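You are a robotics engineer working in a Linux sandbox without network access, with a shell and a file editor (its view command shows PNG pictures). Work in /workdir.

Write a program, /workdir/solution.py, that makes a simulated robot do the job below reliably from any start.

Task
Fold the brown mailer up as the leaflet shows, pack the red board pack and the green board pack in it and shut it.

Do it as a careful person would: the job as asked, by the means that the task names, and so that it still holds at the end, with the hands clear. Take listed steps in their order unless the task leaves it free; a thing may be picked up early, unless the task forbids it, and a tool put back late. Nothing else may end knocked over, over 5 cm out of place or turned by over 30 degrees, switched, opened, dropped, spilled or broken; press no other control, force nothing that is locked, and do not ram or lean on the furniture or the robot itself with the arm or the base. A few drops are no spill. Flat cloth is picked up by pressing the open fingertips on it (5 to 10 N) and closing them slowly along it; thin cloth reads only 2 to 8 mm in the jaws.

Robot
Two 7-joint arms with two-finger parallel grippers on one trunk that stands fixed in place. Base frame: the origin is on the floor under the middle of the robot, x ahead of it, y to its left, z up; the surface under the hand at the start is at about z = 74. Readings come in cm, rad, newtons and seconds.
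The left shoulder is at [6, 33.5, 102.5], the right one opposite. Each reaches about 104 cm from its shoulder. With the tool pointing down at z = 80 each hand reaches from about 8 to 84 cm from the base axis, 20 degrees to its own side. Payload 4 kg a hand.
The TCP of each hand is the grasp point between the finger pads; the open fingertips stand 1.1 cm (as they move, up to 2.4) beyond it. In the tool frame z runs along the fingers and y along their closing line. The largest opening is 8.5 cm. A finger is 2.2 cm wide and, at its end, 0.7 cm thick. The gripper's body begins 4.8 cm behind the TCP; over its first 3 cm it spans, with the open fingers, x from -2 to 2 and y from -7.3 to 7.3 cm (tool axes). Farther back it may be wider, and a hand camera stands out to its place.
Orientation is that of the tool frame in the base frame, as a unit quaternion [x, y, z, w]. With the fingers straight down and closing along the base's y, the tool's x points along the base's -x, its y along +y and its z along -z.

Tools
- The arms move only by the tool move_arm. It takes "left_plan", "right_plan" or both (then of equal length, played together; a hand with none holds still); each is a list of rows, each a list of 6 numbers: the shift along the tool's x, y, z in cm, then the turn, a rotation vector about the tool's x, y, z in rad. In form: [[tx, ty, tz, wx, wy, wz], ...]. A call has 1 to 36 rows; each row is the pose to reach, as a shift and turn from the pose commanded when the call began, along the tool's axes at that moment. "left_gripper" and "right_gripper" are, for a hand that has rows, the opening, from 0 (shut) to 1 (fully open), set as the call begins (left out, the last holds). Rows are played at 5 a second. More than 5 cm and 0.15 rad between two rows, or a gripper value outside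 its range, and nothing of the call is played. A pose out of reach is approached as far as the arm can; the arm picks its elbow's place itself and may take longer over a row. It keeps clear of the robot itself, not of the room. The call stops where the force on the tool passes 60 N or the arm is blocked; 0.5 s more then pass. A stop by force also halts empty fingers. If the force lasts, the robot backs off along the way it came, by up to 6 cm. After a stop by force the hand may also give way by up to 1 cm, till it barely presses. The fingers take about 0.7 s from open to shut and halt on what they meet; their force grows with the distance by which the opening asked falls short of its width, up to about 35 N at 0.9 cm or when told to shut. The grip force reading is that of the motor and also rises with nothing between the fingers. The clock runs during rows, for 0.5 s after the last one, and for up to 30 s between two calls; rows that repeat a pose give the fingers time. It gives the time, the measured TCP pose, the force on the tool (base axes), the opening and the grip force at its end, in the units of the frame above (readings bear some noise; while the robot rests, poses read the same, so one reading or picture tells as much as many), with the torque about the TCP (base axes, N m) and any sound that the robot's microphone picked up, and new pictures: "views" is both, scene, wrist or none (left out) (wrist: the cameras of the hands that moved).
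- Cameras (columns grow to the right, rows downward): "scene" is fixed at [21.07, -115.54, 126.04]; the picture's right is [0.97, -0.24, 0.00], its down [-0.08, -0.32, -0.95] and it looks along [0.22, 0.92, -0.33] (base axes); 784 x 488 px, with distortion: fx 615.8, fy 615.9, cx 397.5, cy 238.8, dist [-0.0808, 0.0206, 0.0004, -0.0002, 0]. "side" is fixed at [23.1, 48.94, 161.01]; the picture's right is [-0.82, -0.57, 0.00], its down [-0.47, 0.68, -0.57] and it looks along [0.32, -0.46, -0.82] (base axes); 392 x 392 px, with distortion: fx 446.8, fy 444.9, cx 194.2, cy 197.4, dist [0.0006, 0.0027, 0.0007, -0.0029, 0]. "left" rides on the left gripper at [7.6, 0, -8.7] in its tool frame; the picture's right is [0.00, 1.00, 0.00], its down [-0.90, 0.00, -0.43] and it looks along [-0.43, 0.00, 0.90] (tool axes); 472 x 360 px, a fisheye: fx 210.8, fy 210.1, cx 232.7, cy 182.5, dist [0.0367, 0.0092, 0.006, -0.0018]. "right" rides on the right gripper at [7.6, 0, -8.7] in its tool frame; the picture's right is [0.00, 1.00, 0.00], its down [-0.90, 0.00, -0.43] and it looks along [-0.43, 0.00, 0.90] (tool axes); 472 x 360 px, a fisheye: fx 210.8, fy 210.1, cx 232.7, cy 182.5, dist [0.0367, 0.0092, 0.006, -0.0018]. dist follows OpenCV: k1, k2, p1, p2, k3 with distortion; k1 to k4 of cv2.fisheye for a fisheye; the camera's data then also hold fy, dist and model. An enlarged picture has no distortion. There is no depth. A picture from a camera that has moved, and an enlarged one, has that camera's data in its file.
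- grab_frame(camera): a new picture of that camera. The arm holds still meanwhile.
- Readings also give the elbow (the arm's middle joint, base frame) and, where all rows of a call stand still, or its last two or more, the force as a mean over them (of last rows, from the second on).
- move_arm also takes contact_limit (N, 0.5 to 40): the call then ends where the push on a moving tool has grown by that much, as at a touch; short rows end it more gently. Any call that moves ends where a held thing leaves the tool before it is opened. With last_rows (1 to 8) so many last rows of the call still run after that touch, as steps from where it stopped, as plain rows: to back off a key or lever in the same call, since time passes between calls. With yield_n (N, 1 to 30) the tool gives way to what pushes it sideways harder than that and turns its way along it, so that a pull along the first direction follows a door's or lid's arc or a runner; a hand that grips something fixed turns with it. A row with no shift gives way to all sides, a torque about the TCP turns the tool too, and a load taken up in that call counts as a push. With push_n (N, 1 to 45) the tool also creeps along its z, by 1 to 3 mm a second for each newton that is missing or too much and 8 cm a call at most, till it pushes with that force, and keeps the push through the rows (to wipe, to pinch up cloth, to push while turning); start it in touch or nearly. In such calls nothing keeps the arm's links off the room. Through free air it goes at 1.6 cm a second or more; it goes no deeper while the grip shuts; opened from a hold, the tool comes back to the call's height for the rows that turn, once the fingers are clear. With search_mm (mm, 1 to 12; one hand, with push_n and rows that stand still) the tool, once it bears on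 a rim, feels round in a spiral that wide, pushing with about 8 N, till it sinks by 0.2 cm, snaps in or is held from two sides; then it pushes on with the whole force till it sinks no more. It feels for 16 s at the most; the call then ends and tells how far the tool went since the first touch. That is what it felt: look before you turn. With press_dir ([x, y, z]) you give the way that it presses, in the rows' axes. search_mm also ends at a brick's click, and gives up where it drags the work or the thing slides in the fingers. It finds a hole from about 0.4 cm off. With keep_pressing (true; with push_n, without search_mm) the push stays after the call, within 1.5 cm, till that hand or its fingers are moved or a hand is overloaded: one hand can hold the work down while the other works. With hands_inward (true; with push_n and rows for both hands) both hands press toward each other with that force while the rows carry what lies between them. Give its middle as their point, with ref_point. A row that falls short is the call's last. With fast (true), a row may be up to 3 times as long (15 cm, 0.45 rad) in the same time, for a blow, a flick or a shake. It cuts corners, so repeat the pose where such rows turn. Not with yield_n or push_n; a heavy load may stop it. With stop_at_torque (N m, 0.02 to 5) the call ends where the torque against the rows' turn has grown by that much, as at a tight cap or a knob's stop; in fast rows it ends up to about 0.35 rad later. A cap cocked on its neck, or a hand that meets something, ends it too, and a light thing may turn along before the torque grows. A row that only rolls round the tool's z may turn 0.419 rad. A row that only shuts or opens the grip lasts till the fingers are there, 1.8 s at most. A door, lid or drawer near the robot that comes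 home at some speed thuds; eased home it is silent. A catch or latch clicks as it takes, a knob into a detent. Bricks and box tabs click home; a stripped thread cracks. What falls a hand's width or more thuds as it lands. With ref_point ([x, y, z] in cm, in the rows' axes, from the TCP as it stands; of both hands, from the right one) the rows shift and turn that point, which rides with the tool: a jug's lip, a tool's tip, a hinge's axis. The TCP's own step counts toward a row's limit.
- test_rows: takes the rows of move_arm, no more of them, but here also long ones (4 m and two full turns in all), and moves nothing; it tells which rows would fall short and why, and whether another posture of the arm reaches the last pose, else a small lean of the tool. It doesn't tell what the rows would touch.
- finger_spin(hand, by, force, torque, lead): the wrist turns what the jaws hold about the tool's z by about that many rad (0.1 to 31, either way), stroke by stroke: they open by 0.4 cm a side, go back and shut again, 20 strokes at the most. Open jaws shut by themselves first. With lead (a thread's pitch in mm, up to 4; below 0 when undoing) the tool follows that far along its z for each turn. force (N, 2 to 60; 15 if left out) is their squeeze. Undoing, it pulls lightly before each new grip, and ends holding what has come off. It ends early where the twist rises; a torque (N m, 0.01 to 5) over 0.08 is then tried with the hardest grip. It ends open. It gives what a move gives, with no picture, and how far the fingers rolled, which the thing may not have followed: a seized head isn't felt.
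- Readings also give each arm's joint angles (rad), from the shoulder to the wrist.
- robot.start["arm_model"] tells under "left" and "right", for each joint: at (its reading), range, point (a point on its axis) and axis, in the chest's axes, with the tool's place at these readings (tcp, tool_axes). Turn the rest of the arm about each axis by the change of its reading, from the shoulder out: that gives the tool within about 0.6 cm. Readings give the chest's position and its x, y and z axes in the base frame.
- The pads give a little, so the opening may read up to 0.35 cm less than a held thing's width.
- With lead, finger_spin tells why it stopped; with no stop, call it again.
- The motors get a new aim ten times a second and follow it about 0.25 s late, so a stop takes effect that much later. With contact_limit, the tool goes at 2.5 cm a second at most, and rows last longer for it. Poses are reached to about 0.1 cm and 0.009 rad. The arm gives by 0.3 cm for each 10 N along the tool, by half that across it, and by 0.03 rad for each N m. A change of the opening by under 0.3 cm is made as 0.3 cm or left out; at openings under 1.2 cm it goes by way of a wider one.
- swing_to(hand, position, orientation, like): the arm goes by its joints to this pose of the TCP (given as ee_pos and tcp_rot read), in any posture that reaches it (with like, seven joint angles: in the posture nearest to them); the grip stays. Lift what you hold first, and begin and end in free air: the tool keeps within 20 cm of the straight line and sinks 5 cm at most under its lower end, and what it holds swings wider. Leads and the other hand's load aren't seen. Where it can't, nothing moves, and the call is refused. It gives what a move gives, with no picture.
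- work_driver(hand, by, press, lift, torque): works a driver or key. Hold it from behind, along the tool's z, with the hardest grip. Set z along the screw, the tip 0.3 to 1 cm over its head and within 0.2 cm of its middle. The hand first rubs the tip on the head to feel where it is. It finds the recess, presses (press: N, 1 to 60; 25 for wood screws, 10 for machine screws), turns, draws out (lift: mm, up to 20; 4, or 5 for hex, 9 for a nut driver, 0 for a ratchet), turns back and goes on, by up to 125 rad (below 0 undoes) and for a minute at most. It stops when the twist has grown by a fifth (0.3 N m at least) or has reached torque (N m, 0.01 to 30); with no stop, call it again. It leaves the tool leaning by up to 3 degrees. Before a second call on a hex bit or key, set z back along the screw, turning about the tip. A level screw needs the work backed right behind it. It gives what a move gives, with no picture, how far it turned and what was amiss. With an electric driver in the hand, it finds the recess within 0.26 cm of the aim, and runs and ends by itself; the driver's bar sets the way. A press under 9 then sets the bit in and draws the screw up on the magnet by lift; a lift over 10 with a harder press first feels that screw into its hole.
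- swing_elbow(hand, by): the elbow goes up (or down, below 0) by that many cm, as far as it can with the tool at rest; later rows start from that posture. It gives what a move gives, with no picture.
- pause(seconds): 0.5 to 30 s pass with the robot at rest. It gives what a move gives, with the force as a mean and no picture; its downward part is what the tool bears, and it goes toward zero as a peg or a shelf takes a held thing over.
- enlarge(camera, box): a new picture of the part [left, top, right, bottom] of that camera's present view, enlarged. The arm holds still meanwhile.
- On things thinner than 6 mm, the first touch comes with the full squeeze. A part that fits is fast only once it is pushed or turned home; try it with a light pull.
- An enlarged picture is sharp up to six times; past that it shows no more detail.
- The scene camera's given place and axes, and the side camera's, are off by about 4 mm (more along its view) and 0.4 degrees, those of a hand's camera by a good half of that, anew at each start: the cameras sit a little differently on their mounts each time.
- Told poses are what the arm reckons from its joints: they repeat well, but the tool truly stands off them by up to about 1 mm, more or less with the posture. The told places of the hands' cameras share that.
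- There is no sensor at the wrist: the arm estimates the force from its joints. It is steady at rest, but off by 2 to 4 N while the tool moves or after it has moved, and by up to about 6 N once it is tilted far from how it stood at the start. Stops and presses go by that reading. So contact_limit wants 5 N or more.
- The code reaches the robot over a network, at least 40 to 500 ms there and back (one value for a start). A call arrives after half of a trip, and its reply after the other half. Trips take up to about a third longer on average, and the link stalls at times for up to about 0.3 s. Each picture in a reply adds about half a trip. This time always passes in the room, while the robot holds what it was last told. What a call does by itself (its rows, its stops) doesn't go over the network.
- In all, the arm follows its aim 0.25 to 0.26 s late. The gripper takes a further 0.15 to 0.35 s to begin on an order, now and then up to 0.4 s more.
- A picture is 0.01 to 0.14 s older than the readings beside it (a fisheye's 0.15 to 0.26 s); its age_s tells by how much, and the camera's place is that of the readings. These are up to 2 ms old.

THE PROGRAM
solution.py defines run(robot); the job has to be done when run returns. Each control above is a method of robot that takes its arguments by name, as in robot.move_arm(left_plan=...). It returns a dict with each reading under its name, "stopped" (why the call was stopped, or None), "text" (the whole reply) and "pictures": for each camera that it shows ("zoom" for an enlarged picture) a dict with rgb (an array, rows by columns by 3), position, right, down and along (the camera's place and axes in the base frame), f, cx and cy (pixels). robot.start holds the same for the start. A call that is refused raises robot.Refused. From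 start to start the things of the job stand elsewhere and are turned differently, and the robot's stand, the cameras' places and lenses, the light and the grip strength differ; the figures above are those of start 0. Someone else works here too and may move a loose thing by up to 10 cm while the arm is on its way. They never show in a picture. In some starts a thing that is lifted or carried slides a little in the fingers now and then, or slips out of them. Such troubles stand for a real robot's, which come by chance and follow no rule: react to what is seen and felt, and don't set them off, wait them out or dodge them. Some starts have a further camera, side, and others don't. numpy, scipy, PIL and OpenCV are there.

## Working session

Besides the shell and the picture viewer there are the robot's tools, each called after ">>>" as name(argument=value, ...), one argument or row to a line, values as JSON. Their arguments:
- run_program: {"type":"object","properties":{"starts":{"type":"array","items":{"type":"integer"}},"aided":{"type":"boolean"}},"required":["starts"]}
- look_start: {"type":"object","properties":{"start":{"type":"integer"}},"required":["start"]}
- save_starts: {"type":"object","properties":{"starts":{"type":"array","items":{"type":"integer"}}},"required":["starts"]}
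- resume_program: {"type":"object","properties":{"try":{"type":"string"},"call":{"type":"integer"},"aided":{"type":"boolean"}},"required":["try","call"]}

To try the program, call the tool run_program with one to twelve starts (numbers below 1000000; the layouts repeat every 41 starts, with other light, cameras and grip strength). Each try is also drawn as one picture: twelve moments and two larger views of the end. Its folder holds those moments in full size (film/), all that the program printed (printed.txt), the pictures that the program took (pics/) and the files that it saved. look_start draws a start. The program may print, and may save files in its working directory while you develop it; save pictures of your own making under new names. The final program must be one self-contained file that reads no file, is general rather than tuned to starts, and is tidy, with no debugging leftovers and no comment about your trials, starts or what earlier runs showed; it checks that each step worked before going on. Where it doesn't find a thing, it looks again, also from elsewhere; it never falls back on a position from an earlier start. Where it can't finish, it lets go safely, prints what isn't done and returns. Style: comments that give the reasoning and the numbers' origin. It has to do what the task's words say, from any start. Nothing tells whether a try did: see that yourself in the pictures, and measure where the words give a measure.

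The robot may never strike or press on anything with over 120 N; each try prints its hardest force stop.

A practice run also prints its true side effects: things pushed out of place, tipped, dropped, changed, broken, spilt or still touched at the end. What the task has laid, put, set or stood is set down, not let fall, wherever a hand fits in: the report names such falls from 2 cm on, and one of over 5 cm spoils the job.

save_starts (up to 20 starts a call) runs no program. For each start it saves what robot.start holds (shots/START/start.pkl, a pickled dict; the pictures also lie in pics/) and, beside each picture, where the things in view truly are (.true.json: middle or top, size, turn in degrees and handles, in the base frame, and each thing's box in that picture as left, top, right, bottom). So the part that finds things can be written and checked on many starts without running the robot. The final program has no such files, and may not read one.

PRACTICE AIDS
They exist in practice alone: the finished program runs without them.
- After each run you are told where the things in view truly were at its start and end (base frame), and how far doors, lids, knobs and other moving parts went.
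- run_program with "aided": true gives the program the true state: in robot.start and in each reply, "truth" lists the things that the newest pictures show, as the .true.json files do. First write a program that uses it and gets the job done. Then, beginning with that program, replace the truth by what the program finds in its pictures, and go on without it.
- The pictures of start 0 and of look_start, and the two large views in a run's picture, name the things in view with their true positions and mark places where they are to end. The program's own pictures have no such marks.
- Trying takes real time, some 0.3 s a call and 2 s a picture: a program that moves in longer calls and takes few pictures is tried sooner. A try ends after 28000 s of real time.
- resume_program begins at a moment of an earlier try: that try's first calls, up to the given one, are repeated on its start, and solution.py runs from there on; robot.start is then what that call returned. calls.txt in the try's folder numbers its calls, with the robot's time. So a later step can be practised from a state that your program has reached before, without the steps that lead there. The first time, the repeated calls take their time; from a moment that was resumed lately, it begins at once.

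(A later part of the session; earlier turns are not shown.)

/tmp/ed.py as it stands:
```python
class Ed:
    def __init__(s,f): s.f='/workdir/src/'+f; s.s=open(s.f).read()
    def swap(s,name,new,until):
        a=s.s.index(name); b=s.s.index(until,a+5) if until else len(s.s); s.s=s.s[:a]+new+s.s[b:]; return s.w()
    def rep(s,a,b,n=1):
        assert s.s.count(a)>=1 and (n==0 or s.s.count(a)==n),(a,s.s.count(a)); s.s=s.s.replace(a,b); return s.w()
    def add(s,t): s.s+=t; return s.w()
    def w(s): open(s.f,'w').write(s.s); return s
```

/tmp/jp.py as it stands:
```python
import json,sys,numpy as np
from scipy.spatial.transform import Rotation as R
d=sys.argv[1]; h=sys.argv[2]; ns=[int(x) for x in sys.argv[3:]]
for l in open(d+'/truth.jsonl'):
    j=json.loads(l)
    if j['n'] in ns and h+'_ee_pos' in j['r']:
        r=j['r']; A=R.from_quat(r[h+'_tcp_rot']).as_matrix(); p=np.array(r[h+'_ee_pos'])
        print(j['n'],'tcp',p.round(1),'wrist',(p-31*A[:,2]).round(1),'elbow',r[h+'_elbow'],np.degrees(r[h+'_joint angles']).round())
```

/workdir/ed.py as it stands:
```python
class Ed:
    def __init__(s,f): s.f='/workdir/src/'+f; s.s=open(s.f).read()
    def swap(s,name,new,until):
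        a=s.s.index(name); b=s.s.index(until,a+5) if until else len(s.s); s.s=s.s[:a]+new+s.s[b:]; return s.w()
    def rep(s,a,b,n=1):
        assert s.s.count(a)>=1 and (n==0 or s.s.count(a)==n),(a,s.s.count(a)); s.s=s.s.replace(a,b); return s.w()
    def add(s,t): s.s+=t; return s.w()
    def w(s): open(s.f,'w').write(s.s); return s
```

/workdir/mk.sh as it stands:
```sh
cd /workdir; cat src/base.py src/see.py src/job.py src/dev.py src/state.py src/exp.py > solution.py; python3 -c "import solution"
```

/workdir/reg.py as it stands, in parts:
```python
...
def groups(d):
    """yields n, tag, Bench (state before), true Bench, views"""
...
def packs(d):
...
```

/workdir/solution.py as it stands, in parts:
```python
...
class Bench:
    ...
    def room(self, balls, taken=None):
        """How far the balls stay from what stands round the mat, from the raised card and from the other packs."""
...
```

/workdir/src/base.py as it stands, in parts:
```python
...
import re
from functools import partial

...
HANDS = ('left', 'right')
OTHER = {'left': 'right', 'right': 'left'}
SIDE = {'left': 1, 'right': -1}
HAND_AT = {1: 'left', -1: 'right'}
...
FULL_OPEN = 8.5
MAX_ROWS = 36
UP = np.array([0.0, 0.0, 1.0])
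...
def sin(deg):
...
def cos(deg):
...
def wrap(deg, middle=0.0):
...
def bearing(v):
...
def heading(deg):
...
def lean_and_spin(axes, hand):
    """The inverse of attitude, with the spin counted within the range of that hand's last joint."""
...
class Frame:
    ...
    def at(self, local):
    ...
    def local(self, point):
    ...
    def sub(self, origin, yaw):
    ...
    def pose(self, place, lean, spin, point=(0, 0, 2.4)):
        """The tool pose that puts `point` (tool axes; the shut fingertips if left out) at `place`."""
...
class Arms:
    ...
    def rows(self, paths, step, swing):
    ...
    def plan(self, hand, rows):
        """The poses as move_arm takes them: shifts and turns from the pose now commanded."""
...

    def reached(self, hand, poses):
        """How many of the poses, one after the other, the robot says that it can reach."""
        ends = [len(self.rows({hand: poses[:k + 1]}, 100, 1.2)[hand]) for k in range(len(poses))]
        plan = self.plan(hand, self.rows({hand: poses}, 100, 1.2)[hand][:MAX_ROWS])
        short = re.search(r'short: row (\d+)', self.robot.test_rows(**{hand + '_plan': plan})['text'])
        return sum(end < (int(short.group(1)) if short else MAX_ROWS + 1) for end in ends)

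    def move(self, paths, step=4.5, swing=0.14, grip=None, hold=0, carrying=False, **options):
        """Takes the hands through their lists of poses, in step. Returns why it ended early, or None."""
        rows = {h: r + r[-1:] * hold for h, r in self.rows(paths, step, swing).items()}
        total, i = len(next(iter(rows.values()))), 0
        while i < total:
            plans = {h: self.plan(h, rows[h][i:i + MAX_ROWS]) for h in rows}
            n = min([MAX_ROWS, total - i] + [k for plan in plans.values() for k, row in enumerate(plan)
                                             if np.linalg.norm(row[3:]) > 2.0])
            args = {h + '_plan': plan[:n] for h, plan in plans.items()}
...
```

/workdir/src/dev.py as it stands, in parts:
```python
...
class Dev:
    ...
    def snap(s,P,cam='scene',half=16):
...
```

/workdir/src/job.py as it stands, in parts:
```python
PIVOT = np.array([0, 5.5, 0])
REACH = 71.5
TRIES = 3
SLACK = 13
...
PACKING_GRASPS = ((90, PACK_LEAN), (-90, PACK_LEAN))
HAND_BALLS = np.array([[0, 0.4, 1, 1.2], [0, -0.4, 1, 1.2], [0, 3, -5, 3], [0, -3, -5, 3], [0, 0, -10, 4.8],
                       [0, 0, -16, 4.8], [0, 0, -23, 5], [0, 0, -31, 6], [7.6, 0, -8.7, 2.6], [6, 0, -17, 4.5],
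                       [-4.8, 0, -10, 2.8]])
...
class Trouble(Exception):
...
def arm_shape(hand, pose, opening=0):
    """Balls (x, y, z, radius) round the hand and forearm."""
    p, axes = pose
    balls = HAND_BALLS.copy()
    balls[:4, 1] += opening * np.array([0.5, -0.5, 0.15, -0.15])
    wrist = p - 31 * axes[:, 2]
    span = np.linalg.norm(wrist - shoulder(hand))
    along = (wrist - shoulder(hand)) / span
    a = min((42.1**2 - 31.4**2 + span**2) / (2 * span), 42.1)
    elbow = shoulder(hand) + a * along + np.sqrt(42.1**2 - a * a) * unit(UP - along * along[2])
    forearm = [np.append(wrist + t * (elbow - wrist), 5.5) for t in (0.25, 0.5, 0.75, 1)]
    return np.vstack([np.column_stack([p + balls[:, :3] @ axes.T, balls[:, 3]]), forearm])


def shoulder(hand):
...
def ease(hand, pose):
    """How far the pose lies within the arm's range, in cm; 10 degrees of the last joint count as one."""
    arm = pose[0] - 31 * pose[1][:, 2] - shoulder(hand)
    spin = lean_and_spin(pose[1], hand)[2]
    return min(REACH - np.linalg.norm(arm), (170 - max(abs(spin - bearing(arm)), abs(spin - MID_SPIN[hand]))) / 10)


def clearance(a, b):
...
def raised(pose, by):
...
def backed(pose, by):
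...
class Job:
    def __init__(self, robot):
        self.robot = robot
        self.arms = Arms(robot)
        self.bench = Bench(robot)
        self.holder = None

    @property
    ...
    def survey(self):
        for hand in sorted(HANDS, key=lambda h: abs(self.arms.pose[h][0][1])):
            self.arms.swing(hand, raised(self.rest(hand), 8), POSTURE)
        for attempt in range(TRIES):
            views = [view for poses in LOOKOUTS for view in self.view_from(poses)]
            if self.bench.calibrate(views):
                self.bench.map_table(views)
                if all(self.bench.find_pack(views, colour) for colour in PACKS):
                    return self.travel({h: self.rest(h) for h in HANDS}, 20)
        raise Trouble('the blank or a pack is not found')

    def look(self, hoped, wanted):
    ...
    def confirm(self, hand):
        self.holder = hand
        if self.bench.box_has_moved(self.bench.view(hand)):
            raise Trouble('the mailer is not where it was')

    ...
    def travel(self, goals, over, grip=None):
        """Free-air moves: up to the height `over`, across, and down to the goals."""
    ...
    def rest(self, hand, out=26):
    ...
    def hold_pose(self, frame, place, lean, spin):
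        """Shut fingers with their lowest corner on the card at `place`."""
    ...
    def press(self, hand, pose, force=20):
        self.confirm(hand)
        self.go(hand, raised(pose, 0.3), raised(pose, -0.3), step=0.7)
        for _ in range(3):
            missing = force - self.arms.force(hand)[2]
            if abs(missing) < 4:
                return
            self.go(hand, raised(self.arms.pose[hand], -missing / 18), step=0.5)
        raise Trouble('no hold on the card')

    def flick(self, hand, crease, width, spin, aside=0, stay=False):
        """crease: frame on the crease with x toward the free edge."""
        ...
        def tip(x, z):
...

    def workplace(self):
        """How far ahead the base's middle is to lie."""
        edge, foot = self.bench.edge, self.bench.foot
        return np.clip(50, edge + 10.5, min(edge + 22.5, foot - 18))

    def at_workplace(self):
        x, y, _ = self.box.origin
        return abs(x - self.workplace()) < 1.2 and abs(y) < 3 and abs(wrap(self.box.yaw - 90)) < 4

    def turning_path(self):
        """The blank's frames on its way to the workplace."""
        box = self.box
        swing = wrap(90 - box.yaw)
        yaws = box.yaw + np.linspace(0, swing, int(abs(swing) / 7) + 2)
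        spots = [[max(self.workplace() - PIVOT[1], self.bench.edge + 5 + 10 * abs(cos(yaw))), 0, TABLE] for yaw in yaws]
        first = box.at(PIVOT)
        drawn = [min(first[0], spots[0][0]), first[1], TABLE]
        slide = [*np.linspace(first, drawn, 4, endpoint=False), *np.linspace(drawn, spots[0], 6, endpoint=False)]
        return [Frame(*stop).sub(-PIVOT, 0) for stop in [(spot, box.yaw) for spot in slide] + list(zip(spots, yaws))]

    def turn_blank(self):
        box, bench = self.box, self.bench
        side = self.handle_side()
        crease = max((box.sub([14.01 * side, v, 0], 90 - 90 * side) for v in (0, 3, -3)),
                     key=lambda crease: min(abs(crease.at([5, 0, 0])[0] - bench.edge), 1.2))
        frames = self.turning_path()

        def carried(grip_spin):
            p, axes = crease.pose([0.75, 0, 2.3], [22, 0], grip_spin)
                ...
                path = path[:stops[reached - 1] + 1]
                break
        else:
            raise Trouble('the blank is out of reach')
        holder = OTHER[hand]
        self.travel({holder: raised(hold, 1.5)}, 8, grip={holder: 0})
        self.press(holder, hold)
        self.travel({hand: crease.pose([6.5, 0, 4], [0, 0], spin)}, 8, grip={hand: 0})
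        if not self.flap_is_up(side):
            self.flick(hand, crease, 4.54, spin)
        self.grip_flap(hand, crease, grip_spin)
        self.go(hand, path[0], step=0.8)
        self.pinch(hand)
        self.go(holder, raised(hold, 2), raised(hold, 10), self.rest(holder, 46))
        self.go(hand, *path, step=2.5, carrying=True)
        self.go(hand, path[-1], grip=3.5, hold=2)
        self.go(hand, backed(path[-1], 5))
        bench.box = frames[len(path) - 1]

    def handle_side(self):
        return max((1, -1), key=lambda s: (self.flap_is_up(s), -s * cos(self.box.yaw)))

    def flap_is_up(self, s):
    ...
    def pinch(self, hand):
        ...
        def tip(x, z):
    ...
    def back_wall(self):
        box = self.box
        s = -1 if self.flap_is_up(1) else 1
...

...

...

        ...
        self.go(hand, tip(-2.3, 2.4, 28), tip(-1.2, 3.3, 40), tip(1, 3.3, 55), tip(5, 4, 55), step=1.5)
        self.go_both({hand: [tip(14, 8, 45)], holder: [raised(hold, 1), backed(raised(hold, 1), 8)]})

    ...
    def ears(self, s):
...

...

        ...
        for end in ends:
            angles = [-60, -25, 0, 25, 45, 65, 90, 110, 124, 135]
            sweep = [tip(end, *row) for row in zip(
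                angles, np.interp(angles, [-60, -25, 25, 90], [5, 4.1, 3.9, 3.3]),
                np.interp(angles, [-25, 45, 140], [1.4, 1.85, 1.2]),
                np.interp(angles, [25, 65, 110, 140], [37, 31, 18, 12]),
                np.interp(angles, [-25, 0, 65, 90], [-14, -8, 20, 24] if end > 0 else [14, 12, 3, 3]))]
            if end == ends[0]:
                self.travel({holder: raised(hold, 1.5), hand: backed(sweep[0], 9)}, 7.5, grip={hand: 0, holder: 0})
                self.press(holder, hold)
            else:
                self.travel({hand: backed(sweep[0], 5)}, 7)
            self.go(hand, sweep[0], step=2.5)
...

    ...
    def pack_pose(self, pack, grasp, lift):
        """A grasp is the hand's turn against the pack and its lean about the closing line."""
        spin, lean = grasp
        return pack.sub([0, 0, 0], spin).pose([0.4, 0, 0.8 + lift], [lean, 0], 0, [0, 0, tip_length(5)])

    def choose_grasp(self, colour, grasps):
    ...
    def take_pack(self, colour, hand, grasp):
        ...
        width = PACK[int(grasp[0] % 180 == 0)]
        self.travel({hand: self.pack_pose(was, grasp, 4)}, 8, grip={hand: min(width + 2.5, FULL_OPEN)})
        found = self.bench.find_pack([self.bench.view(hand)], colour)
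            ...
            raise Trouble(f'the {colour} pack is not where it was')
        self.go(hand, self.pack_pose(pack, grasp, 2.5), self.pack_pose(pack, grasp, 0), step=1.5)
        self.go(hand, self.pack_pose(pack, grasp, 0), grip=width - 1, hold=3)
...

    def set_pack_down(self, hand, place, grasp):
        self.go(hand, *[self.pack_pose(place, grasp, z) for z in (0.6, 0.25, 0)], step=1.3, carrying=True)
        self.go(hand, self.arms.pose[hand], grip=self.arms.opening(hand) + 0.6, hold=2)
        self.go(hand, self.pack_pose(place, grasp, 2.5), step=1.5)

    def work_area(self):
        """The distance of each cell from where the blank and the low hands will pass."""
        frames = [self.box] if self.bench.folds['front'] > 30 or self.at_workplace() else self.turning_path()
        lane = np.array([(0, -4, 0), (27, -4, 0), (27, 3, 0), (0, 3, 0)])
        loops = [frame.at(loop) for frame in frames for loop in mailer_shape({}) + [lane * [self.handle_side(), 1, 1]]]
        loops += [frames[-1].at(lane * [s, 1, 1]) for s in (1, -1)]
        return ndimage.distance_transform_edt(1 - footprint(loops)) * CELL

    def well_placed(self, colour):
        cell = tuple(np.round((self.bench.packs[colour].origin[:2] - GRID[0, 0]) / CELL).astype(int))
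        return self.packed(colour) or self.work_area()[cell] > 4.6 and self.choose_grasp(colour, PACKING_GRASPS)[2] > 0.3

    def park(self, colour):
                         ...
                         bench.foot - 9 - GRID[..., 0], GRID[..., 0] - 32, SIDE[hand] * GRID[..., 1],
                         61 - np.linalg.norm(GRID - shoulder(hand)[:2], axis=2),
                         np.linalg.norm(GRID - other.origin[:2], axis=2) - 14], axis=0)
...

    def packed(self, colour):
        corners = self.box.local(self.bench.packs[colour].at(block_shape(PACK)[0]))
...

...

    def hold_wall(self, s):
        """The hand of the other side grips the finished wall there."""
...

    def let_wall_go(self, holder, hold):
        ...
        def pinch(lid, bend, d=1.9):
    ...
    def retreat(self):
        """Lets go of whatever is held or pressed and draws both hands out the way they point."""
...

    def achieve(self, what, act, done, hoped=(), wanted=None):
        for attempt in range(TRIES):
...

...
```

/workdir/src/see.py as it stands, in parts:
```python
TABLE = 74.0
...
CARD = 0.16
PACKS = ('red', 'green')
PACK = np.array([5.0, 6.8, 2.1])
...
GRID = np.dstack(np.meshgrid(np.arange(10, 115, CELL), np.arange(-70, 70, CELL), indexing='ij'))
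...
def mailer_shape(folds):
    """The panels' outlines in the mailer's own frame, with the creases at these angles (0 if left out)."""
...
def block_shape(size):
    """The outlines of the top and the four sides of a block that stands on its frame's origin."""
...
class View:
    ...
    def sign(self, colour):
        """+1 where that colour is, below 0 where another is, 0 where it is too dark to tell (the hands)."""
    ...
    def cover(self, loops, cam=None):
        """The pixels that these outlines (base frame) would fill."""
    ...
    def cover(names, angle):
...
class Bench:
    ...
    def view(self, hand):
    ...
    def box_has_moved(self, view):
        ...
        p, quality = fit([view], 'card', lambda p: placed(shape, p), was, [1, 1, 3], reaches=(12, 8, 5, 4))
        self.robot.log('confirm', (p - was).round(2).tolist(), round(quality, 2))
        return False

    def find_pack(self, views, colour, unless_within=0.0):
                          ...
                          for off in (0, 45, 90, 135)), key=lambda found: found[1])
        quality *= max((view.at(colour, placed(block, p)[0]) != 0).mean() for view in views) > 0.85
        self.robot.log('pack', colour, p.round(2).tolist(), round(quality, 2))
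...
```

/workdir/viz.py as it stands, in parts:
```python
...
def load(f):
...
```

```bash
cd /workdir && ./sm 45 'TROUBLE|DONE|SEEN|CLICKS|confirm|PLAN|PARK'
```

```text
== 045_start18
PARK red left (-90,15) [44.5 33.5 74. ] 0.5;SEEN 30 q0.99 [-0.07,-0.03] -0.1 ;PARK green right (90,15) [ 56.5 -23.5  74. ] 0.5;SEEN 47 q1.00 [-0.08,-0.01] -0.1 ;PLAN [ 1.  16.   4.5] 16 right 0 90 -1 6;PLAN [ 1.  16.   3.2] 16 right 180 90 6 6;confirm [0.02,-0.16,-0.35] 0.98;SEEN 77 q0.99 [-0.04,-0.04] -0.1 front7/0 tuck15/0;confirm [-1.01,-0.15,-0.69] 0.66;SEEN 95 q0.93 [-0.08,-0.02] -0.1 tuck15/0;confirm [0.2,-0.16,0.05] 0.88;SEEN 114 q0.91 [-0.11,-0.02] 0.1 front82/88 backear-:12/-10;TROUBLE ears short;SEEN 129 q0.86 [-0.13,-0.02] 0.1 front82/88 backear-:12/-10;TROUBLE ears short;SEEN 142 q0.91 [-0.12,0.0] 0.1 front82/88 backear-:16/-10;TROUBLE ears short;SEEN 155 q0.90 [-0.1,-0.02] 0.1 front82/88 backear-:12/-10;TROUBLE end ears;
== 045_start2
PARK green right (-90,15) [ 60.5 -22.   74. ] 0.5;TROUBLE parking the green pack is not where it was;SEEN 27 q0.96 [-0.09,-0.1] 0.1 ;PARK green right (-90,15) [ 60.5 -22.   74. ] 0.5;SEEN 41 q0.98 [-0.09,-0.09] 0.1 ;PLAN [ 1.  21.   1.5] 21 right 180 90 -1 8;PLAN [ 1.  20.   3.2] 21 right 180 -90 8 8;confirm [-0.04,-0.04,0.17] 0.78;SEEN 72 q0.99 [-0.07,-0.04] 0.1 inner-:37/31;PLAN [ 1.  12.   5.6] 12 right 0 90 5 5;confirm [-0.06,-0.01,-0.15] 0.95;SEEN 96 q1.00 [-0.05,-0.01] 0.0 front6/0;confirm [-0.95,-0.35,-0.37] 0.64;SEEN 114 q0.92 [-0.09,-0.02] 0.2 ;confirm [0.09,-0.11,0.25] 0.91;SEEN 133 q0.95 [-0.12,-0.08] 0.2 ;confirm [-0.21,-0.04,-0.61] 0.64;SEEN 153 q0.94 [-0.11,0.01] 0.3 front81/88;confirm [-0.22,0.18,1.03] 0.62;SEEN 173 q0.97 [-0.05,-0.02] 0.2 front80/88;confirm [-0.31,0.3,1.14] 0.63;CLICKS 2;SEEN 214 q0.97 [-0.08,0.03] -0.4 front81/88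;confirm [-0.19,-0.14,0.05] 0.8;CLICKS 4;SEEN 248 q0.97 [-0.03,-0.03] -0.1 ;confirm [0.05,-0.2,-0.03] 0.97;SEEN 272 q0.97 [-0.04,-0.02] 0.1 ;confirm [0.01,0.14,0.23] 0.99;SEEN 305 q0.98 [-0.05,-0.0] 0.3 ;PARK green right (-90,15) [ 42.5 -23.5  74. ] 0.5;SEEN 321 q0.99 [-0.09,-0.0] 0.3 ;SEEN 336 q0.99 [-0.05,-0.01] 0.4 ;SEEN 351 q0.99 [-0.02,-0.02] 0.3 ;confirm [-0.04,-0.08,-0.1] 0.71;SEEN 368 q0.98 [-0.07,-0.0] 0.1 ;DONE 719.2;
== 045_start4
PARK red left (90,15) [50.  33.5 74. ] 0.5;SEEN 30 q0.99 [-0.09,0.0] 0.0 ;PLAN [ 1.  30.   3.5] 31 right 0 -90 11 11;confirm [-0.03,-0.08,0.18] 0.83;TROUBLE turning short;SEEN 53 q0.99 [-0.08,0.03] 0.1 ;PLAN [ 1.  30.   3.4] 31 right 0 -90 11 11;confirm [-0.02,-0.14,0.15] 0.82;TROUBLE turning short;SEEN 76 q0.99 [-0.08,0.01] 0.1 ;PLAN [ 1.  30.   3.4] 31 right 0 -90 11 11;confirm [-0.04,-0.1,0.11] 0.81;TROUBLE turning short;SEEN 99 q0.99 [-0.1,0.03] 0.1 ;TROUBLE end turning;
== 045_start6
PLAN [ 1. 26. -0.] 26 left 180 -90 -1 10;PLAN [ 1.  25.   5.4] 26 left 0 90 -1 9;PLAN [ 1.  25.   3.1] 26 left 180 90 9 9;confirm [0.03,-0.18,-0.49] 0.82;SEEN 47 q0.95 [-0.09,0.03] 0.3 ;PLAN [ 1.  12.   5.6] 12 left 0 -90 5 5;confirm [0.41,0.13,0.89] 0.8;SEEN 70 q0.94 [-0.1,0.03] 0.3 ;confirm [0.24,-0.04,-0.1] 0.84;SEEN 88 q0.88 [-0.15,0.03] 0.4 ;confirm [0.16,0.01,-0.19] 0.83;SEEN 107 q0.89 [-0.15,0.0] 0.3 ;confirm [-0.04,0.19,-0.13] 0.72;SEEN 127 q0.88 [-0.16,0.1] 0.6 ;confirm [0.12,-0.11,-0.25] 0.87;SEEN 147 q0.91 [-0.1,0.04] 0.3 front82/88;confirm [-0.14,0.02,0.5] 0.67;CLICKS 2;SEEN 181 q0.91 [-0.07,0.08] 0.7 front82/87;confirm [-0.15,0.07,-0.33] 0.81;CLICKS 4;SEEN 224 q0.91 [-0.11,0.03] -0.1 ;PARK red left (90,15) [66.  26.5 74. ] 0.5192024052026492;SEEN 238 q0.92 [-0.16,0.04] -0.2 ;confirm [0.15,-0.07,0.41] 0.9;SEEN 262 q0.93 [-0.06,-0.0] 0.2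 ;confirm [-0.09,0.32,-0.03] 0.86;SEEN 294 q0.98 [-0.13,0.08] 0.2 outer+:95/90;SEEN 309 q0.99 [-0.15,0.06] 0.1 tuck44/49;SEEN 330 q0.99 [-0.14,0.06] 0.1 tuck44/49 outer+:95/90;confirm [0.06,-0.14,0.6] 0.94;SEEN 347 q0.99 [-0.15,0.07] 0.2 ;DONE 724.1;
```

```bash
cd /workdir && ./lg s18 x ears | head -4; ./lg s4 x turn | head -12; python3 /tmp/jp.py runs/045_start18 left 115 116;  python3 /tmp/jp.py runs/045_start18 right 115 116; python3 /tmp/jp.py runs/045_start4 left 37 38 39;  python3 /tmp/jp.py runs/045_start4 right 37 38 39; grep -E "^pack" runs/045_start2/log.txt | head -9| tr '\n' ';'
```

```text
116 EARS L:[46.8,4.8,83.9]o0.0 R:[34.8,-17.8,84.8]o0.0 right hand out of reach, approached as far as the arm can: row 10 (row 10: joint 4 at its end (1 is at the shoulder); short by 1.2 cm and 0.052 rad)
TROUBLE ears short
118 R:o0.8 
119 R:[33.8,-20.7,88.8] 
32 TURNING L:[50.0,40.1,96.4] R:[50.0,-40.0,96.4] 
PLAN [ 1.  30.   3.5] 31 right 0 -90 11 11
34 L:[49.4,3.1,78.0]o0.0 
confirm [-0.03, -0.08, 0.18] 0.83
36 L:[49.2,3.3,76.5]f[-3,3,5] 
37 L:[49.3,3.2,76.4]f[-6,5,19] 
38 R:[43.8,-5.7,88.3]o0.0 
39 R:[41.8,5.8,85.8] right hand out of reach, approached as far as the arm can: row 5 (row 5: the arm would meet the other arm; short by 0.9 cm and 0.052 rad)
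TROUBLE turning short
41 R:o0.81 
42 R:[41.7,5.8,90.8] 
43 R:[41.7,5.9,95.7] 
115 tcp [50.1 26.1 96.4] wrist [ 50.1  26.1 127.4] elbow [22.31, 30.71, 141.2] [ 10.  23.   2.  93.  -1.  64. -38.]
116 tcp [46.8  4.8 83.9] wrist [ 50.2  16.5 112.4] elbow [30.39, 24.0, 135.6] [ 21.  38.   1. 100. -34.  46. -86.]
115 tcp [ 50.  -26.   96.5] wrist [ 50.  -26.1 127.5] elbow [21.6, -27.02, 141.1] [ 23.  23.  20.  94.  -9.  64. -30.]
116 tcp [ 34.8 -17.8  84.8] wrist [ 28.5 -35.4 109.5] elbow [23.31, -50.11, 136.82] [ -43.   36.  -50.  145. -107.    8.  107.]
37 tcp [49.3  3.2 76.4] wrist [ 65.3  11.4 101.6] elbow [41.0, 18.0, 120.3] [  24.   65.    9.   62.  -33.   83. -102.]
38 tcp [49.3  3.2 76.4] wrist [ 65.4  11.3 101.6] elbow [41.11, 18.0, 120.29] [  24.   65.    9.   62.  -33.   83. -102.]
39 tcp [49.3  3.2 76.4] wrist [ 65.4  11.3 101.6] elbow [41.11, 18.0, 120.29] [  24.   65.    9.   62.  -33.   83. -102.]
37 tcp [ 50.  -40.   96.4] wrist [ 49.8 -39.9 127.4] elbow [22.21, -34.5, 141.3] [ -3.  23.   8.  94.  -3.  64. -18.]
38 tcp [43.8 -5.7 88.3] wrist [ 43.8  -5.6 119.3] elbow [27.52, -25.1, 137.8] [ 21.  33. -22.  96.  15.  54.  30.]
39 tcp [41.8  5.8 85.8] wrist [ 42.    5.7 116.8] elbow [31.69, -19.29, 132.8] [ 29.  44. -31.  84.  25.  59.  48.]
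pack red [54.97, 44.48, 71.05] 0.96;pack green [52.6, -15.83, 47.37] 0.95;pack green [50.85, -16.88, 226.51] 0.96;pack red [54.94, 44.32, 73.76] 0.85;pack green [45.54, -20.23, 230.08] 0.0;pack green [45.46, -20.31, 50.61] 0.97;pack green [45.42, -20.41, 50.94] 0.92;pack red [54.79, 44.32, 69.13] 0.0;pack green [60.54, -21.74, 48.61] 0.99;
```

```bash
cd /workdir && python3 - <<'E'
from ed import Ed
Ed('base.py').swap('''    def reached(self, hand, poses):''','''    def reached(self, paths):
        """How many of the poses, one after the other, the robot says that it can reach."""
        plans = {h + '_plan': self.plan(h, rows[:MAX_ROWS]) for h, rows in self.rows(paths, 100, 1.2).items()}
        short = re.findall(r'short: row (\\d+)', self.robot.test_rows(**plans)['text'])
        good = min([MAX_ROWS] + [int(row) - 1 for row in short])
        parts = ({h: path[:k + 1] for h, path in paths.items()} for k in range(max(map(len, paths.values()))))
        return sum(max(map(len, self.rows(part, 100, 1.2).values())) <= good for part in parts)

''','''    def move(self, paths''')
j=Ed('job.py')
j.rep("[0, 0, -31, 6]","[0, 0, -31, 6.5]").rep("np.append(wrist + t * (elbow - wrist), 5.5)","np.append(wrist + t * (elbow - wrist), 5.5 + t)")
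j.rep("return min(REACH - np.linalg.norm(arm), (170","return min(REACH - np.linalg.norm(arm), np.linalg.norm(arm) - 24.5, (170")
j.swap('''    def turn_blank(self):''','''    def turning_options(self, crease, frames, hand):
        holder, box = OTHER[hand], self.box
        holds = []
        for toward, lean, off in itertools.product(range(90, 271, 15), (25, 35), range(-70, 71, 35)):
            hold = self.hold_pose(crease, [-4.3, 0], lean * heading(toward), toward + off)
            shape = arm_shape(holder, hold)[4:]
            holds.append((min(ease(holder, hold), self.bench.room(shape), 4), shape, lean, hold))
        for spin, grip_spin in itertools.product((0, 180), (90, -90)):
            work, scoop = crease.pose([5, 0, 0], [0, 0], spin), crease.pose([7, 0, 2], [34, 0], grip_spin)
            p, axes = crease.pose([0.75, 0, 2.3], [22, 0], grip_spin)
            carried = [(frame.at(box.local(p)), frame.axes @ box.axes.T @ axes) for frame in frames]
            path = list(itertools.takewhile(lambda pose: ease(hand, pose) > 0, carried))
            own = min(ease(hand, work), ease(hand, scoop), 3)
            if path and own > -1 and abs(lean_and_spin(work[1], hand) - lean_and_spin(scoop[1], hand))[2] < 120:
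                balls = np.vstack([arm_shape(hand, work), arm_shape(hand, raised(work, 4)), arm_shape(hand, path[0], 4)])
                rated = sorted(((min(free, clearance(balls, shape)) - 0.02 * lean, hold)
                                for free, shape, lean, hold in holds), key=lambda option: -option[0])
                yield ((rated[0][0] > -0.2, len(path) // 3, rated[0][0] + own), hand, spin, grip_spin,
                       [raised(work, 4), work, scoop], path, [hold for _, hold in rated[:10:3]])

    def plan_turn(self, crease, frames):
        options = [option for hand in HANDS for option in self.turning_options(crease, frames, hand)]
        for score, hand, spin, grip_spin, approach, path, holds in sorted(options, key=lambda o: o[0], reverse=True):
            stops = [*range(0, len(path) - 1, 3), len(path) - 1]
            reached = self.arms.reached({hand: approach + [path[k] for k in stops]}) - len(approach)
            self.robot.log('PLAN', np.round(score, 1), len(path), len(frames), hand, spin, grip_spin, reached, len(stops))
            for hold in holds if reached > len(stops) / 2 else []:
                if self.arms.reached({hand: approach, OTHER[hand]: [raised(hold, 4), hold]}) == len(approach):
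                    return hand, spin, grip_spin, hold, path[:stops[reached - 1] + 1]
                self.robot.log('PLAN hold fails')
        raise Trouble('the blank is out of reach')

    def turn_blank(self):
        box, bench = self.box, self.bench
        side = self.handle_side()
        crease = max((box.sub([14.01 * side, v, 0], 90 - 90 * side) for v in (0, 3, -3)),
                     key=lambda crease: min(abs(crease.at([5, 0, 0])[0] - bench.edge), 1.2))
        frames = self.turning_path()
        self.travel({h: self.rest(h, 40) for h in HANDS}, 20)
        hand, spin, grip_spin, hold, path = self.plan_turn(crease, frames)
        holder = OTHER[hand]
        self.travel({holder: raised(hold, 1.5), hand: crease.pose([6.5, 0, 4], [0, 0], spin)}, 4,
                    grip={hand: 0, holder: 0})
        self.press(holder, hold)
''','''        if not self.flap_is_up(side):
            self.flick(hand, crease, 4.54, spin)''')
j.rep("angles = [-60, -25, 0,","angles = [-42, -25, 0,").rep("np.interp(angles, [-60, -25, 25, 90], [5, 4.1, 3.9, 3.3])","np.interp(angles, [-42, -25, 25, 90], [4.7, 4.1, 3.9, 3.3])")
j.rep("[-14, -8, 20, 24] if end > 0","[-9, -8, 20, 24] if end > 0").rep("hand: backed(sweep[0], 9)}, 7.5","hand: backed(sweep[0], 2)}, 7.5").rep("self.travel({hand: backed(sweep[0], 5)}, 7)","self.travel({hand: backed(sweep[0], 2)}, 7.5)")
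E
./mk.sh; cat > /tmp/dry.py <<'E'
import sys,pickle; sys.path.insert(0,'/workdir')
from solution import *
class R:
    start=pickle.load(open('/workdir/shots/0/start.pkl','rb'))
    def log(s,*a): pass
    def pause(s,**k): pass
res={}
for X,Y,W in itertools.product((45.2,56),(-3,3),(86,94)):
  for up in (1,-1):
    J=Job(R()); B=J.bench; B.box=Frame([X,Y,74],W); B.folds['inner',up]=32
    def go(paths,step=4.5,swing=0.14,**k):
        for h,P in J.arms.rows(paths,4.5,0.3).items():
            for p,a in P:
                w=p-31*a[:,2]; d=np.linalg.norm(w-shoulder(h)); m=np.linalg.norm(w[:2]-[-7,0]); j7=abs(lean_and_spin(a,h)[2]-bearing(w-shoulder(h)))
                r=res.setdefault(name,[99,0,99,0]); r[:]=min(r[0],d),max(r[1],d),min(r[2],m),max(r[3],j7)
            J.arms.pose[h]=P[-1]
    J.go_both=go; J.arms.sync=lambda *a:None; J.pinch=J.confirm=lambda *a:None; J.press=lambda h,p,f=0:go({h:[p]}); J.flick=lambda h,c,w,s,a=0:go({h:[c.pose([w+.8,0,0],[0,a],s)]})
    for name,f in [('front',J.front_wall),('back',J.back_wall)]+[(f'{n}{s}',partial(g,s)) for n,g in (('ears',J.ears),('side',J.side_wall),('flaps',J.lid_flaps),('close',J.close)) for s in (1,-1) if up==1]:
        J.arms.pose={h:J.rest(h) for h in HANDS}; f()
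for k,v in res.items(): print(k,np.round(v,1))
E
time python3 /tmp/dry.py
```

```text
front [ 36.6  69.9  35.3 148.1]
back [ 24.5  55.7   8.5 101.8]
ears1 [ 23.   69.5  45.9 119.8]
ears-1 [ 23.   69.5  45.9 119.8]
side1 [ 37.5  68.1  56.1 119.8]
side-1 [ 37.5  68.1  56.1 119.8]
flaps1 [ 36.8  69.2  46.6 136.6]
flaps-1 [ 33.9  75.3  46.6 136.6]
close1 [ 30.3  70.7  21.2 171.2]
close-1 [ 30.3  70.7  21.2 171.2]
real	0m1.707s
user	0m1.869s
sys	0m0.040s
```

```bash
cd /workdir && sed -i 's/(45.2,56)/(45.8,56)/; s/^            J.arms.pose\[h\]=P\[-1\]/                if (d<24.2 or d>73 or m<11 or j7>160) and up==1 and W==86: print(name,h,X,Y,B.box.local(p+2.4*a[:,2]).round(1),lean_and_spin(a,h).round(),round(d,1),round(m,1),round(j7))\n&/' /tmp/dry.py && python3 /tmp/dry.py
```

```text
back left 45.8 -3 [-4.3 20.1  7.4] [-45.   3. -94.] 38.0 9.9 2
back left 45.8 -3 [-4.3 20.1  7.4] [-45.   3. -94.] 38.0 9.9 2
back left 45.8 -3 [-4.3 20.1  7.4] [-45.   3. -94.] 38.0 9.9 2
ears-1 right 45.8 -3 [-13.3   9.1   5.5] [-12. -36.  -4.] 23.8 50.7 0
ears-1 right 45.8 -3 [-13.3   9.1   3. ] [-12. -36.  -4.] 23.6 50.7 0
ears-1 right 45.8 -3 [-12.1   8.8   1.4] [-12. -36.  -4.] 23.9 50.2 3
close-1 right 45.8 -3 [-2.8  9.5 22.6] [-40.   3. -94.] 36.8 22.0 168
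close-1 right 45.8 -3 [-2.8  9.5 19.9] [-40.   3. -94.] 35.5 22.0 168
close-1 right 45.8 -3 [-2.8  9.5 17.3] [-40.   3. -94.] 34.3 22.0 168
close-1 right 45.8 -3 [-2.8  8.2 15.7] [-40.   3. -94.] 33.9 23.3 165
close-1 right 45.8 -3 [-2.8  5.5 15.5] [-40.   3. -94.] 34.6 26.0 161
back left 45.8 3 [-4.3 17.   6.1] [-48.   3. -94.] 32.0 10.7 0
back left 45.8 3 [-4.3 20.1  7.4] [-45.   3. -94.] 32.1 9.1 3
back left 45.8 3 [-4.3 20.1  7.4] [-45.   3. -94.] 32.1 9.1 3
back left 45.8 3 [-4.3 20.1  7.4] [-45.   3. -94.] 32.1 9.1 3
ears-1 right 45.8 3 [-13.3   9.1   5.5] [-12. -36.  -4.] 24.1 46.8 14
ears-1 right 45.8 3 [-13.3   9.1   3. ] [-12. -36.  -4.] 23.9 46.8 14
close-1 right 45.8 3 [-2.8  9.5 22.6] [-40.   3. -94.] 41.8 21.8 170
close-1 right 45.8 3 [-2.8  9.5 19.9] [-40.   3. -94.] 40.6 21.8 170
close-1 right 45.8 3 [-2.8  9.5 17.3] [-40.   3. -94.] 39.6 21.8 170
close-1 right 45.8 3 [-2.8  8.2 15.7] [-40.   3. -94.] 39.3 23.1 168
close-1 right 45.8 3 [-2.8  5.5 15.5] [-40.   3. -94.] 39.8 25.8 164
close-1 right 45.8 3 [-2.8  2.8 14.6] [-40.   3. -94.] 40.3 28.5 160
front [ 37.   69.9  35.9 147.3]
back [ 24.5  55.7   9.1 101.7]
ears1 [ 23.6  69.5  46.3 119.5]
ears-1 [ 23.6  69.5  46.3 119.5]
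side1 [ 38.1  68.1  56.7 119.5]
side-1 [ 38.1  68.1  56.7 119.5]
flaps1 [ 37.3  69.2  47.2 136.1]
flaps-1 [ 34.4  75.3  47.2 136.1]
close1 [ 30.5  70.7  21.8 170.3]
close-1 [ 30.5  70.7  21.8 170.3]
```

```bash
cd /workdir && cat > /tmp/conf.py <<'E'
import sys; sys.path.insert(0,'/workdir')
from reg import *
rng=np.random.default_rng(0); out={0:[],2:[],4:[],8:[]}
def agree(B,v):
    c=v.cover([B.box.at(l) for l in mailer_shape(B.folds)]); c=cv2.erode(c,np.ones((5,5)))>0
    return (v.sign('mat')[c]>0).sum()/max((v.kind[c]>=0).sum(),1)
for d in sys.argv[1:]:
    for n,tag,B,Tr,V in groups(d):
        if len(V)!=1 or tag[:4] in('park','pack') or np.linalg.norm((B.box.origin-Tr.box.origin))>1: continue
        box=B.box
        for r in out:
            for k in range(1 if r==0 else 3):
                B.box=Frame(box.origin+np.append(r*heading(rng.uniform(0,360)),0),box.yaw)
                B.box_has_moved(V[0]); _,p,q=B.robot.out[-1]; out[r].append((np.hypot(*p[:2]),q,agree(B,V[0])))
for r,o in out.items():
    o=np.array(o); print(r,len(o),'shift',np.percentile(o[:,0],[0,10,50,90,100]).round(2),'q',np.percentile(o[:,1],[0,10,50,90,100]).round(2),'mat',np.percentile(o[:,2],[0,10,50,90,100]).round(3),'flag',((o[:,0]>1.6)|(o[:,1]<0.4)).mean().round(2))
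E
python3 /tmp/conf.py runs/044_start14 runs/045*
```

```text
0 37 shift [0.06 0.09 0.19 0.43 1.02] q [0.49 0.64 0.82 0.96 0.99] mat [0.    0.    0.001 0.011 0.181] flag 0.0
2 111 shift [0.   0.56 1.84 2.15 3.  ] q [0.   0.19 0.7  0.97 0.99] mat [0.    0.002 0.055 0.168 0.368] flag 0.93
4 111 shift [0.   0.17 1.39 4.07 4.35] q [0.   0.01 0.2  0.87 0.99] mat [0.    0.008 0.078 0.36  0.542] flag 0.99
8 111 shift [0.   0.   0.74 2.67 7.87] q [0.   0.   0.05 0.21 0.7 ] mat [0.    0.009 0.183 0.6   0.795] flag 1.0
```

```bash
cd /workdir && python3 - <<'E'
from ed import Ed
Ed('see.py').rep('''round(quality, 2))
        return False
''','''round(quality, 2))
        return quality < 0.4 or np.linalg.norm((p - was) * [1, 1, 0.25]) > 1.6
''')
j=Ed('job.py')
j.rep("self.holder = None\n","self.holder = self.doubted = None\n")
j.rep('''        if self.bench.box_has_moved(self.bench.view(hand)):
            raise''','''        doubted, self.doubted = self.doubted, None
        if doubted and np.linalg.norm(doubted.origin - self.box.origin) < 1:
            return
        if self.bench.box_has_moved(self.bench.view(hand)):
            self.doubted = self.box
            raise''')
j.rep("hand: [tip(14, 8, 45)]","hand: [tip(11, 8, 35)]").rep("[-9, -8, 20, 24] if","[-6, -6, 20, 24] if")
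j.swap('''    def workplace(self):''','''    def workplace(self):
        """The least and the most that the base's middle may lie ahead."""
        near = max(46, self.bench.edge + 8.6)
        return near, max(near + 1.6, min(55.3, self.bench.edge + 23.7, self.bench.foot - 17))

    def at_workplace(self):
        x, y, _ = self.box.origin
        near, far = self.workplace()
        slack = self.bench.folds['front'] > 60
        return near - 0.3 * slack < x < far + 0.5 * slack and abs(y) < 2.5 + slack and abs(wrap(self.box.yaw - 90)) < 4 + 3 * slack

''','''    def turning_path(self):''')
j.rep('''        spots = [[max(self.workplace() - PIVOT[1], self.bench.edge + 5 + 10 * abs(cos(yaw))), 0, TABLE] for yaw in yaws]''',
'''        near, far = self.workplace()
        ahead = np.clip(50, near + 0.9, far - 0.9) - PIVOT[1]
        spots = [[max(ahead, self.bench.edge + 4 + 11 * abs(cos(yaw))), 0, TABLE] for yaw in yaws]''')
j.rep('''    def handle_side(self):''','''    def slide_back(self):
        s = 1 if self.box.origin[1] > 0 else -1
        hand = HAND_AT[s]
        frames = self.turning_path()
        path = [frame.pose([3.5 * s, -5.7, 2.7], [0, 8], 90 - 90 * s) for frame in frames]
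        self.travel({hand: raised(path[0], 4)}, 8, grip={hand: 2.6})
        self.confirm(hand)
        self.go(hand, path[0], step=1.5)
        self.pinch(hand)
        self.go(hand, *path, step=2, carrying=True)
        self.let_wall_go(hand, path[-1])
        self.bench.box = frames[-1]

    def handle_side(self):''')
j.rep("pose([0.4, 0, 0.8 + lift]","pose([0.4, 0, 0.3 + 1.1 * abs(sin(lean)) + lift]")
j.rep('''        self.travel({hand: self.pack_pose(was, grasp, 4)}, 8, grip={hand: min(width + 2.5, FULL_OPEN)})''',
'''        play = 1 if self.inside(colour) else 2.5
        self.travel({hand: self.pack_pose(was, grasp, 4.5)}, 8, grip={hand: min(width + play, FULL_OPEN)})''')
j.rep("self.pack_pose(pack, grasp, 2.5), self.pack_pose(pack, grasp, 0), step=1.5)","self.pack_pose(pack, grasp, 2.5), step=1.5)\n        self.go(hand, self.pack_pose(pack, grasp, 0), step=0.5, contact_limit=12)")
j.rep('''        self.go(hand, *[self.pack_pose(place, grasp, z) for z in (0.6, 0.25, 0)], step=1.3, carrying=True)
''','''        self.go(hand, self.pack_pose(place, grasp, 1.2), step=1.3, carrying=True)
        self.arms.move({hand: [self.pack_pose(place, grasp, 0)]}, step=0.4, carrying=True, contact_limit=12)
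''')
j.rep('''        return self.packed(colour) or self.work_area()[cell] > 4.6 and self.choose_grasp(colour, PACKING_GRASPS)[2] > 0.3''',
'''        spare = 0 if self.bench.folds['front'] > 60 else 0.7
        return self.inside(colour) or min(self.work_area()[cell] - 4.2, self.choose_grasp(colour, PACKING_GRASPS)[2]) > spare''')
j.rep("frames = [self.box] if self.bench.folds['front'] > 30 or self.at_workplace() else self.turning_path()","frames = [self.box] if self.at_workplace() else self.turning_path()")
j.rep('''        lane = np.array([(0, -4, 0), (27, -4, 0), (27, 3, 0), (0, 3, 0)])
        loops = [frame.at(loop) for frame in frames for loop in mailer_shape({}) + [lane * [self.handle_side(), 1, 1]]]
        loops += [frames[-1].at(lane * [s, 1, 1]) for s in (1, -1)]
''','''        lanes = {s: [(0, -4, 0), (27 * s, -4, 0), (27 * s, 3, 0), (0, 3, 0)] for s in (1, -1)}
        folds = self.bench.folds
        moving = mailer_shape(folds) + [lanes[self.handle_side()]] * int(folds['front'] < 60)
        loops = [frame.at(loop) for frame in frames for loop in moving]
        loops += [frames[-1].at(lane) for s, lane in lanes.items() if folds['outer', s] < 80]
''')
j.rep("61 - np.linalg.norm(GRID - shoulder","59 - np.linalg.norm(GRID - shoulder")
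j.swap('''    def packed(self, colour):''','''    def inside(self, colour):
        return self.bench.folds['front'] > 60 and (abs(self.box.local(self.bench.packs[colour].origin)[:2]) < [8.8, 5.6]).all()

    def packed(self, colour):
        corners = self.box.local(self.bench.packs[colour].at(block_shape(PACK)[0]))
        aside = abs(corners[:, 0].mean()) > 2.3 or all(map(self.inside, PACKS))
        return aside and (abs(corners[:, :2] - [0, 0.4]) < [7.4, 5.1]).all()

    def pack(self, colour):
        hand, grasp, _ = self.choose_grasp(colour, PACKING_GRASPS)
        s = SIDE[hand]
        goal = 3.3 * s
        for other in PACKS:
            if other != colour and self.inside(other):
                taken = self.box.local(self.bench.packs[other].origin)[0]
                goal = -np.sign(taken) * np.clip(6.6 - abs(taken), 3.3, 4.2)

        def spot(u, v):
            return self.box.sub([u, v, CARD], -90 - grasp[0])

        way = [] if self.inside(colour) else [(16 * s, -2.5, 1.2), (14 * s, -2.5, 5.4), (goal, -2.5, 5.4), (goal, -0.9, 5.4)]
        self.take_pack(colour, hand, grasp)
        self.go(hand, *[self.pack_pose(spot(u, v), grasp, z) for u, v, z in way + [(goal, -0.2, 2.5)]], step=2.5, carrying=True)
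        self.set_pack_down(hand, spot(goal, -0.2), grasp)
        self.go(hand, self.pack_pose(spot(goal, -1.5), grasp, 5.5), self.pack_pose(spot(4 * s, -5), grasp, 9), step=2.5)
        self.bench.packs[colour] = spot(goal, -0.2)

''','''    def hold_wall(self, s):''')
j.swap('''    def achieve(self''','''    def attempt(self, what, act, hoped=(), wanted=None):
        self.tries[what] += 1
        if self.tries[what] > TRIES:
            raise Trouble(what)
        self.robot.tag = what.replace(' ', '')[:7]
        try:
            act()
        except (Trouble, self.robot.Refused) as trouble:
            self.robot.log('TROUBLE', what, trouble)
            self.robot.snap(self.box.origin + 3 * UP, half=22)
            self.retreat()
        self.robot.tag = 'look'
        self.look(dict(hoped), wanted)

    def arrange(self):
        while True:
            colour = next((colour for colour in PACKS if not self.well_placed(colour)), None)
            if colour:
                self.attempt(f'parking the {colour} pack', partial(self.park, colour), wanted=colour)
            elif self.at_workplace():
                return
            elif self.bench.folds['front'] > 60:
                self.attempt('sliding', self.slide_back)
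            else:
                self.attempt('turning', self.turn_blank, {('inner', self.handle_side()): 32})

    def achieve(self, what, act, done, hoped=(), wanted=None):
        while not done():
            self.arrange()
            self.attempt(what, act, hoped, wanted)

    def fold(self, what, act, angles, clicks=0):
        clicks += self.arms.clicks
        self.achieve(what, act, hoped=angles, done=lambda: self.arms.clicks >= clicks and all(
            self.bench.folds[crease] >= angle - SLACK for crease, angle in angles.items()))

    def work(self):
        self.fold('front wall', self.front_wall, {'front': 87})
        self.fold('back wall', self.back_wall, {'back': 87})
        for s in (-1, 1):
            self.fold(f'ears {s}', partial(self.ears, s), {('back ear', s): 90, ('front ear', s): 90})
        for s in (1, -1):
            self.fold(f'side wall {s}', partial(self.side_wall, s), {(part, s): 90 for part in ('outer', 'top', 'inner')},
                      2 * (self.bench.folds['outer', s] < 80))
        self.fold('wing 1', partial(self.lid_flaps, 1), {('wing', 1): 90})
        self.fold('wing -1', partial(self.lid_flaps, -1), {('wing', -1): 90, 'tuck': 48})
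        for colour in PACKS * 2:
            self.achieve(f'packing {colour}', partial(self.pack, colour), partial(self.packed, colour), wanted=colour)
        self.achieve('shutting', partial(self.close, 1), lambda: self.bench.folds['lid'] > 85, {'lid': 90, 'tuck': 90})
''',None)
j.rep("TRIES = 3","TRIES = 5").rep("        self.holder = self.doubted = None\n","        self.holder = self.doubted = None\n        self.tries = Counter()\n").rep("for attempt in range(TRIES):\n            views","for _ in range(3):\n            views")
Ed('base.py').rep("from functools","from collections import Counter\nfrom functools")
E
sed -i 's/mean() for view in views) > 0.85/mean() for view in views) > 0.75/' src/see.py; ./mk.sh; python3 /tmp/dry.py | tail -10
```

```text
front [ 37.   69.9  35.9 147.3]
back [ 24.5  55.7  10.5 101.7]
ears1 [ 25.3  69.5  47.7 119.5]
ears-1 [ 25.3  69.5  47.7 119.5]
side1 [ 38.1  68.1  56.7 119.5]
side-1 [ 38.1  68.1  56.7 119.5]
flaps1 [ 37.3  69.2  47.2 136.1]
flaps-1 [ 34.4  75.3  47.2 136.1]
close1 [ 30.5  70.7  21.8 170.3]
close-1 [ 30.5  70.7  21.8 170.3]
```

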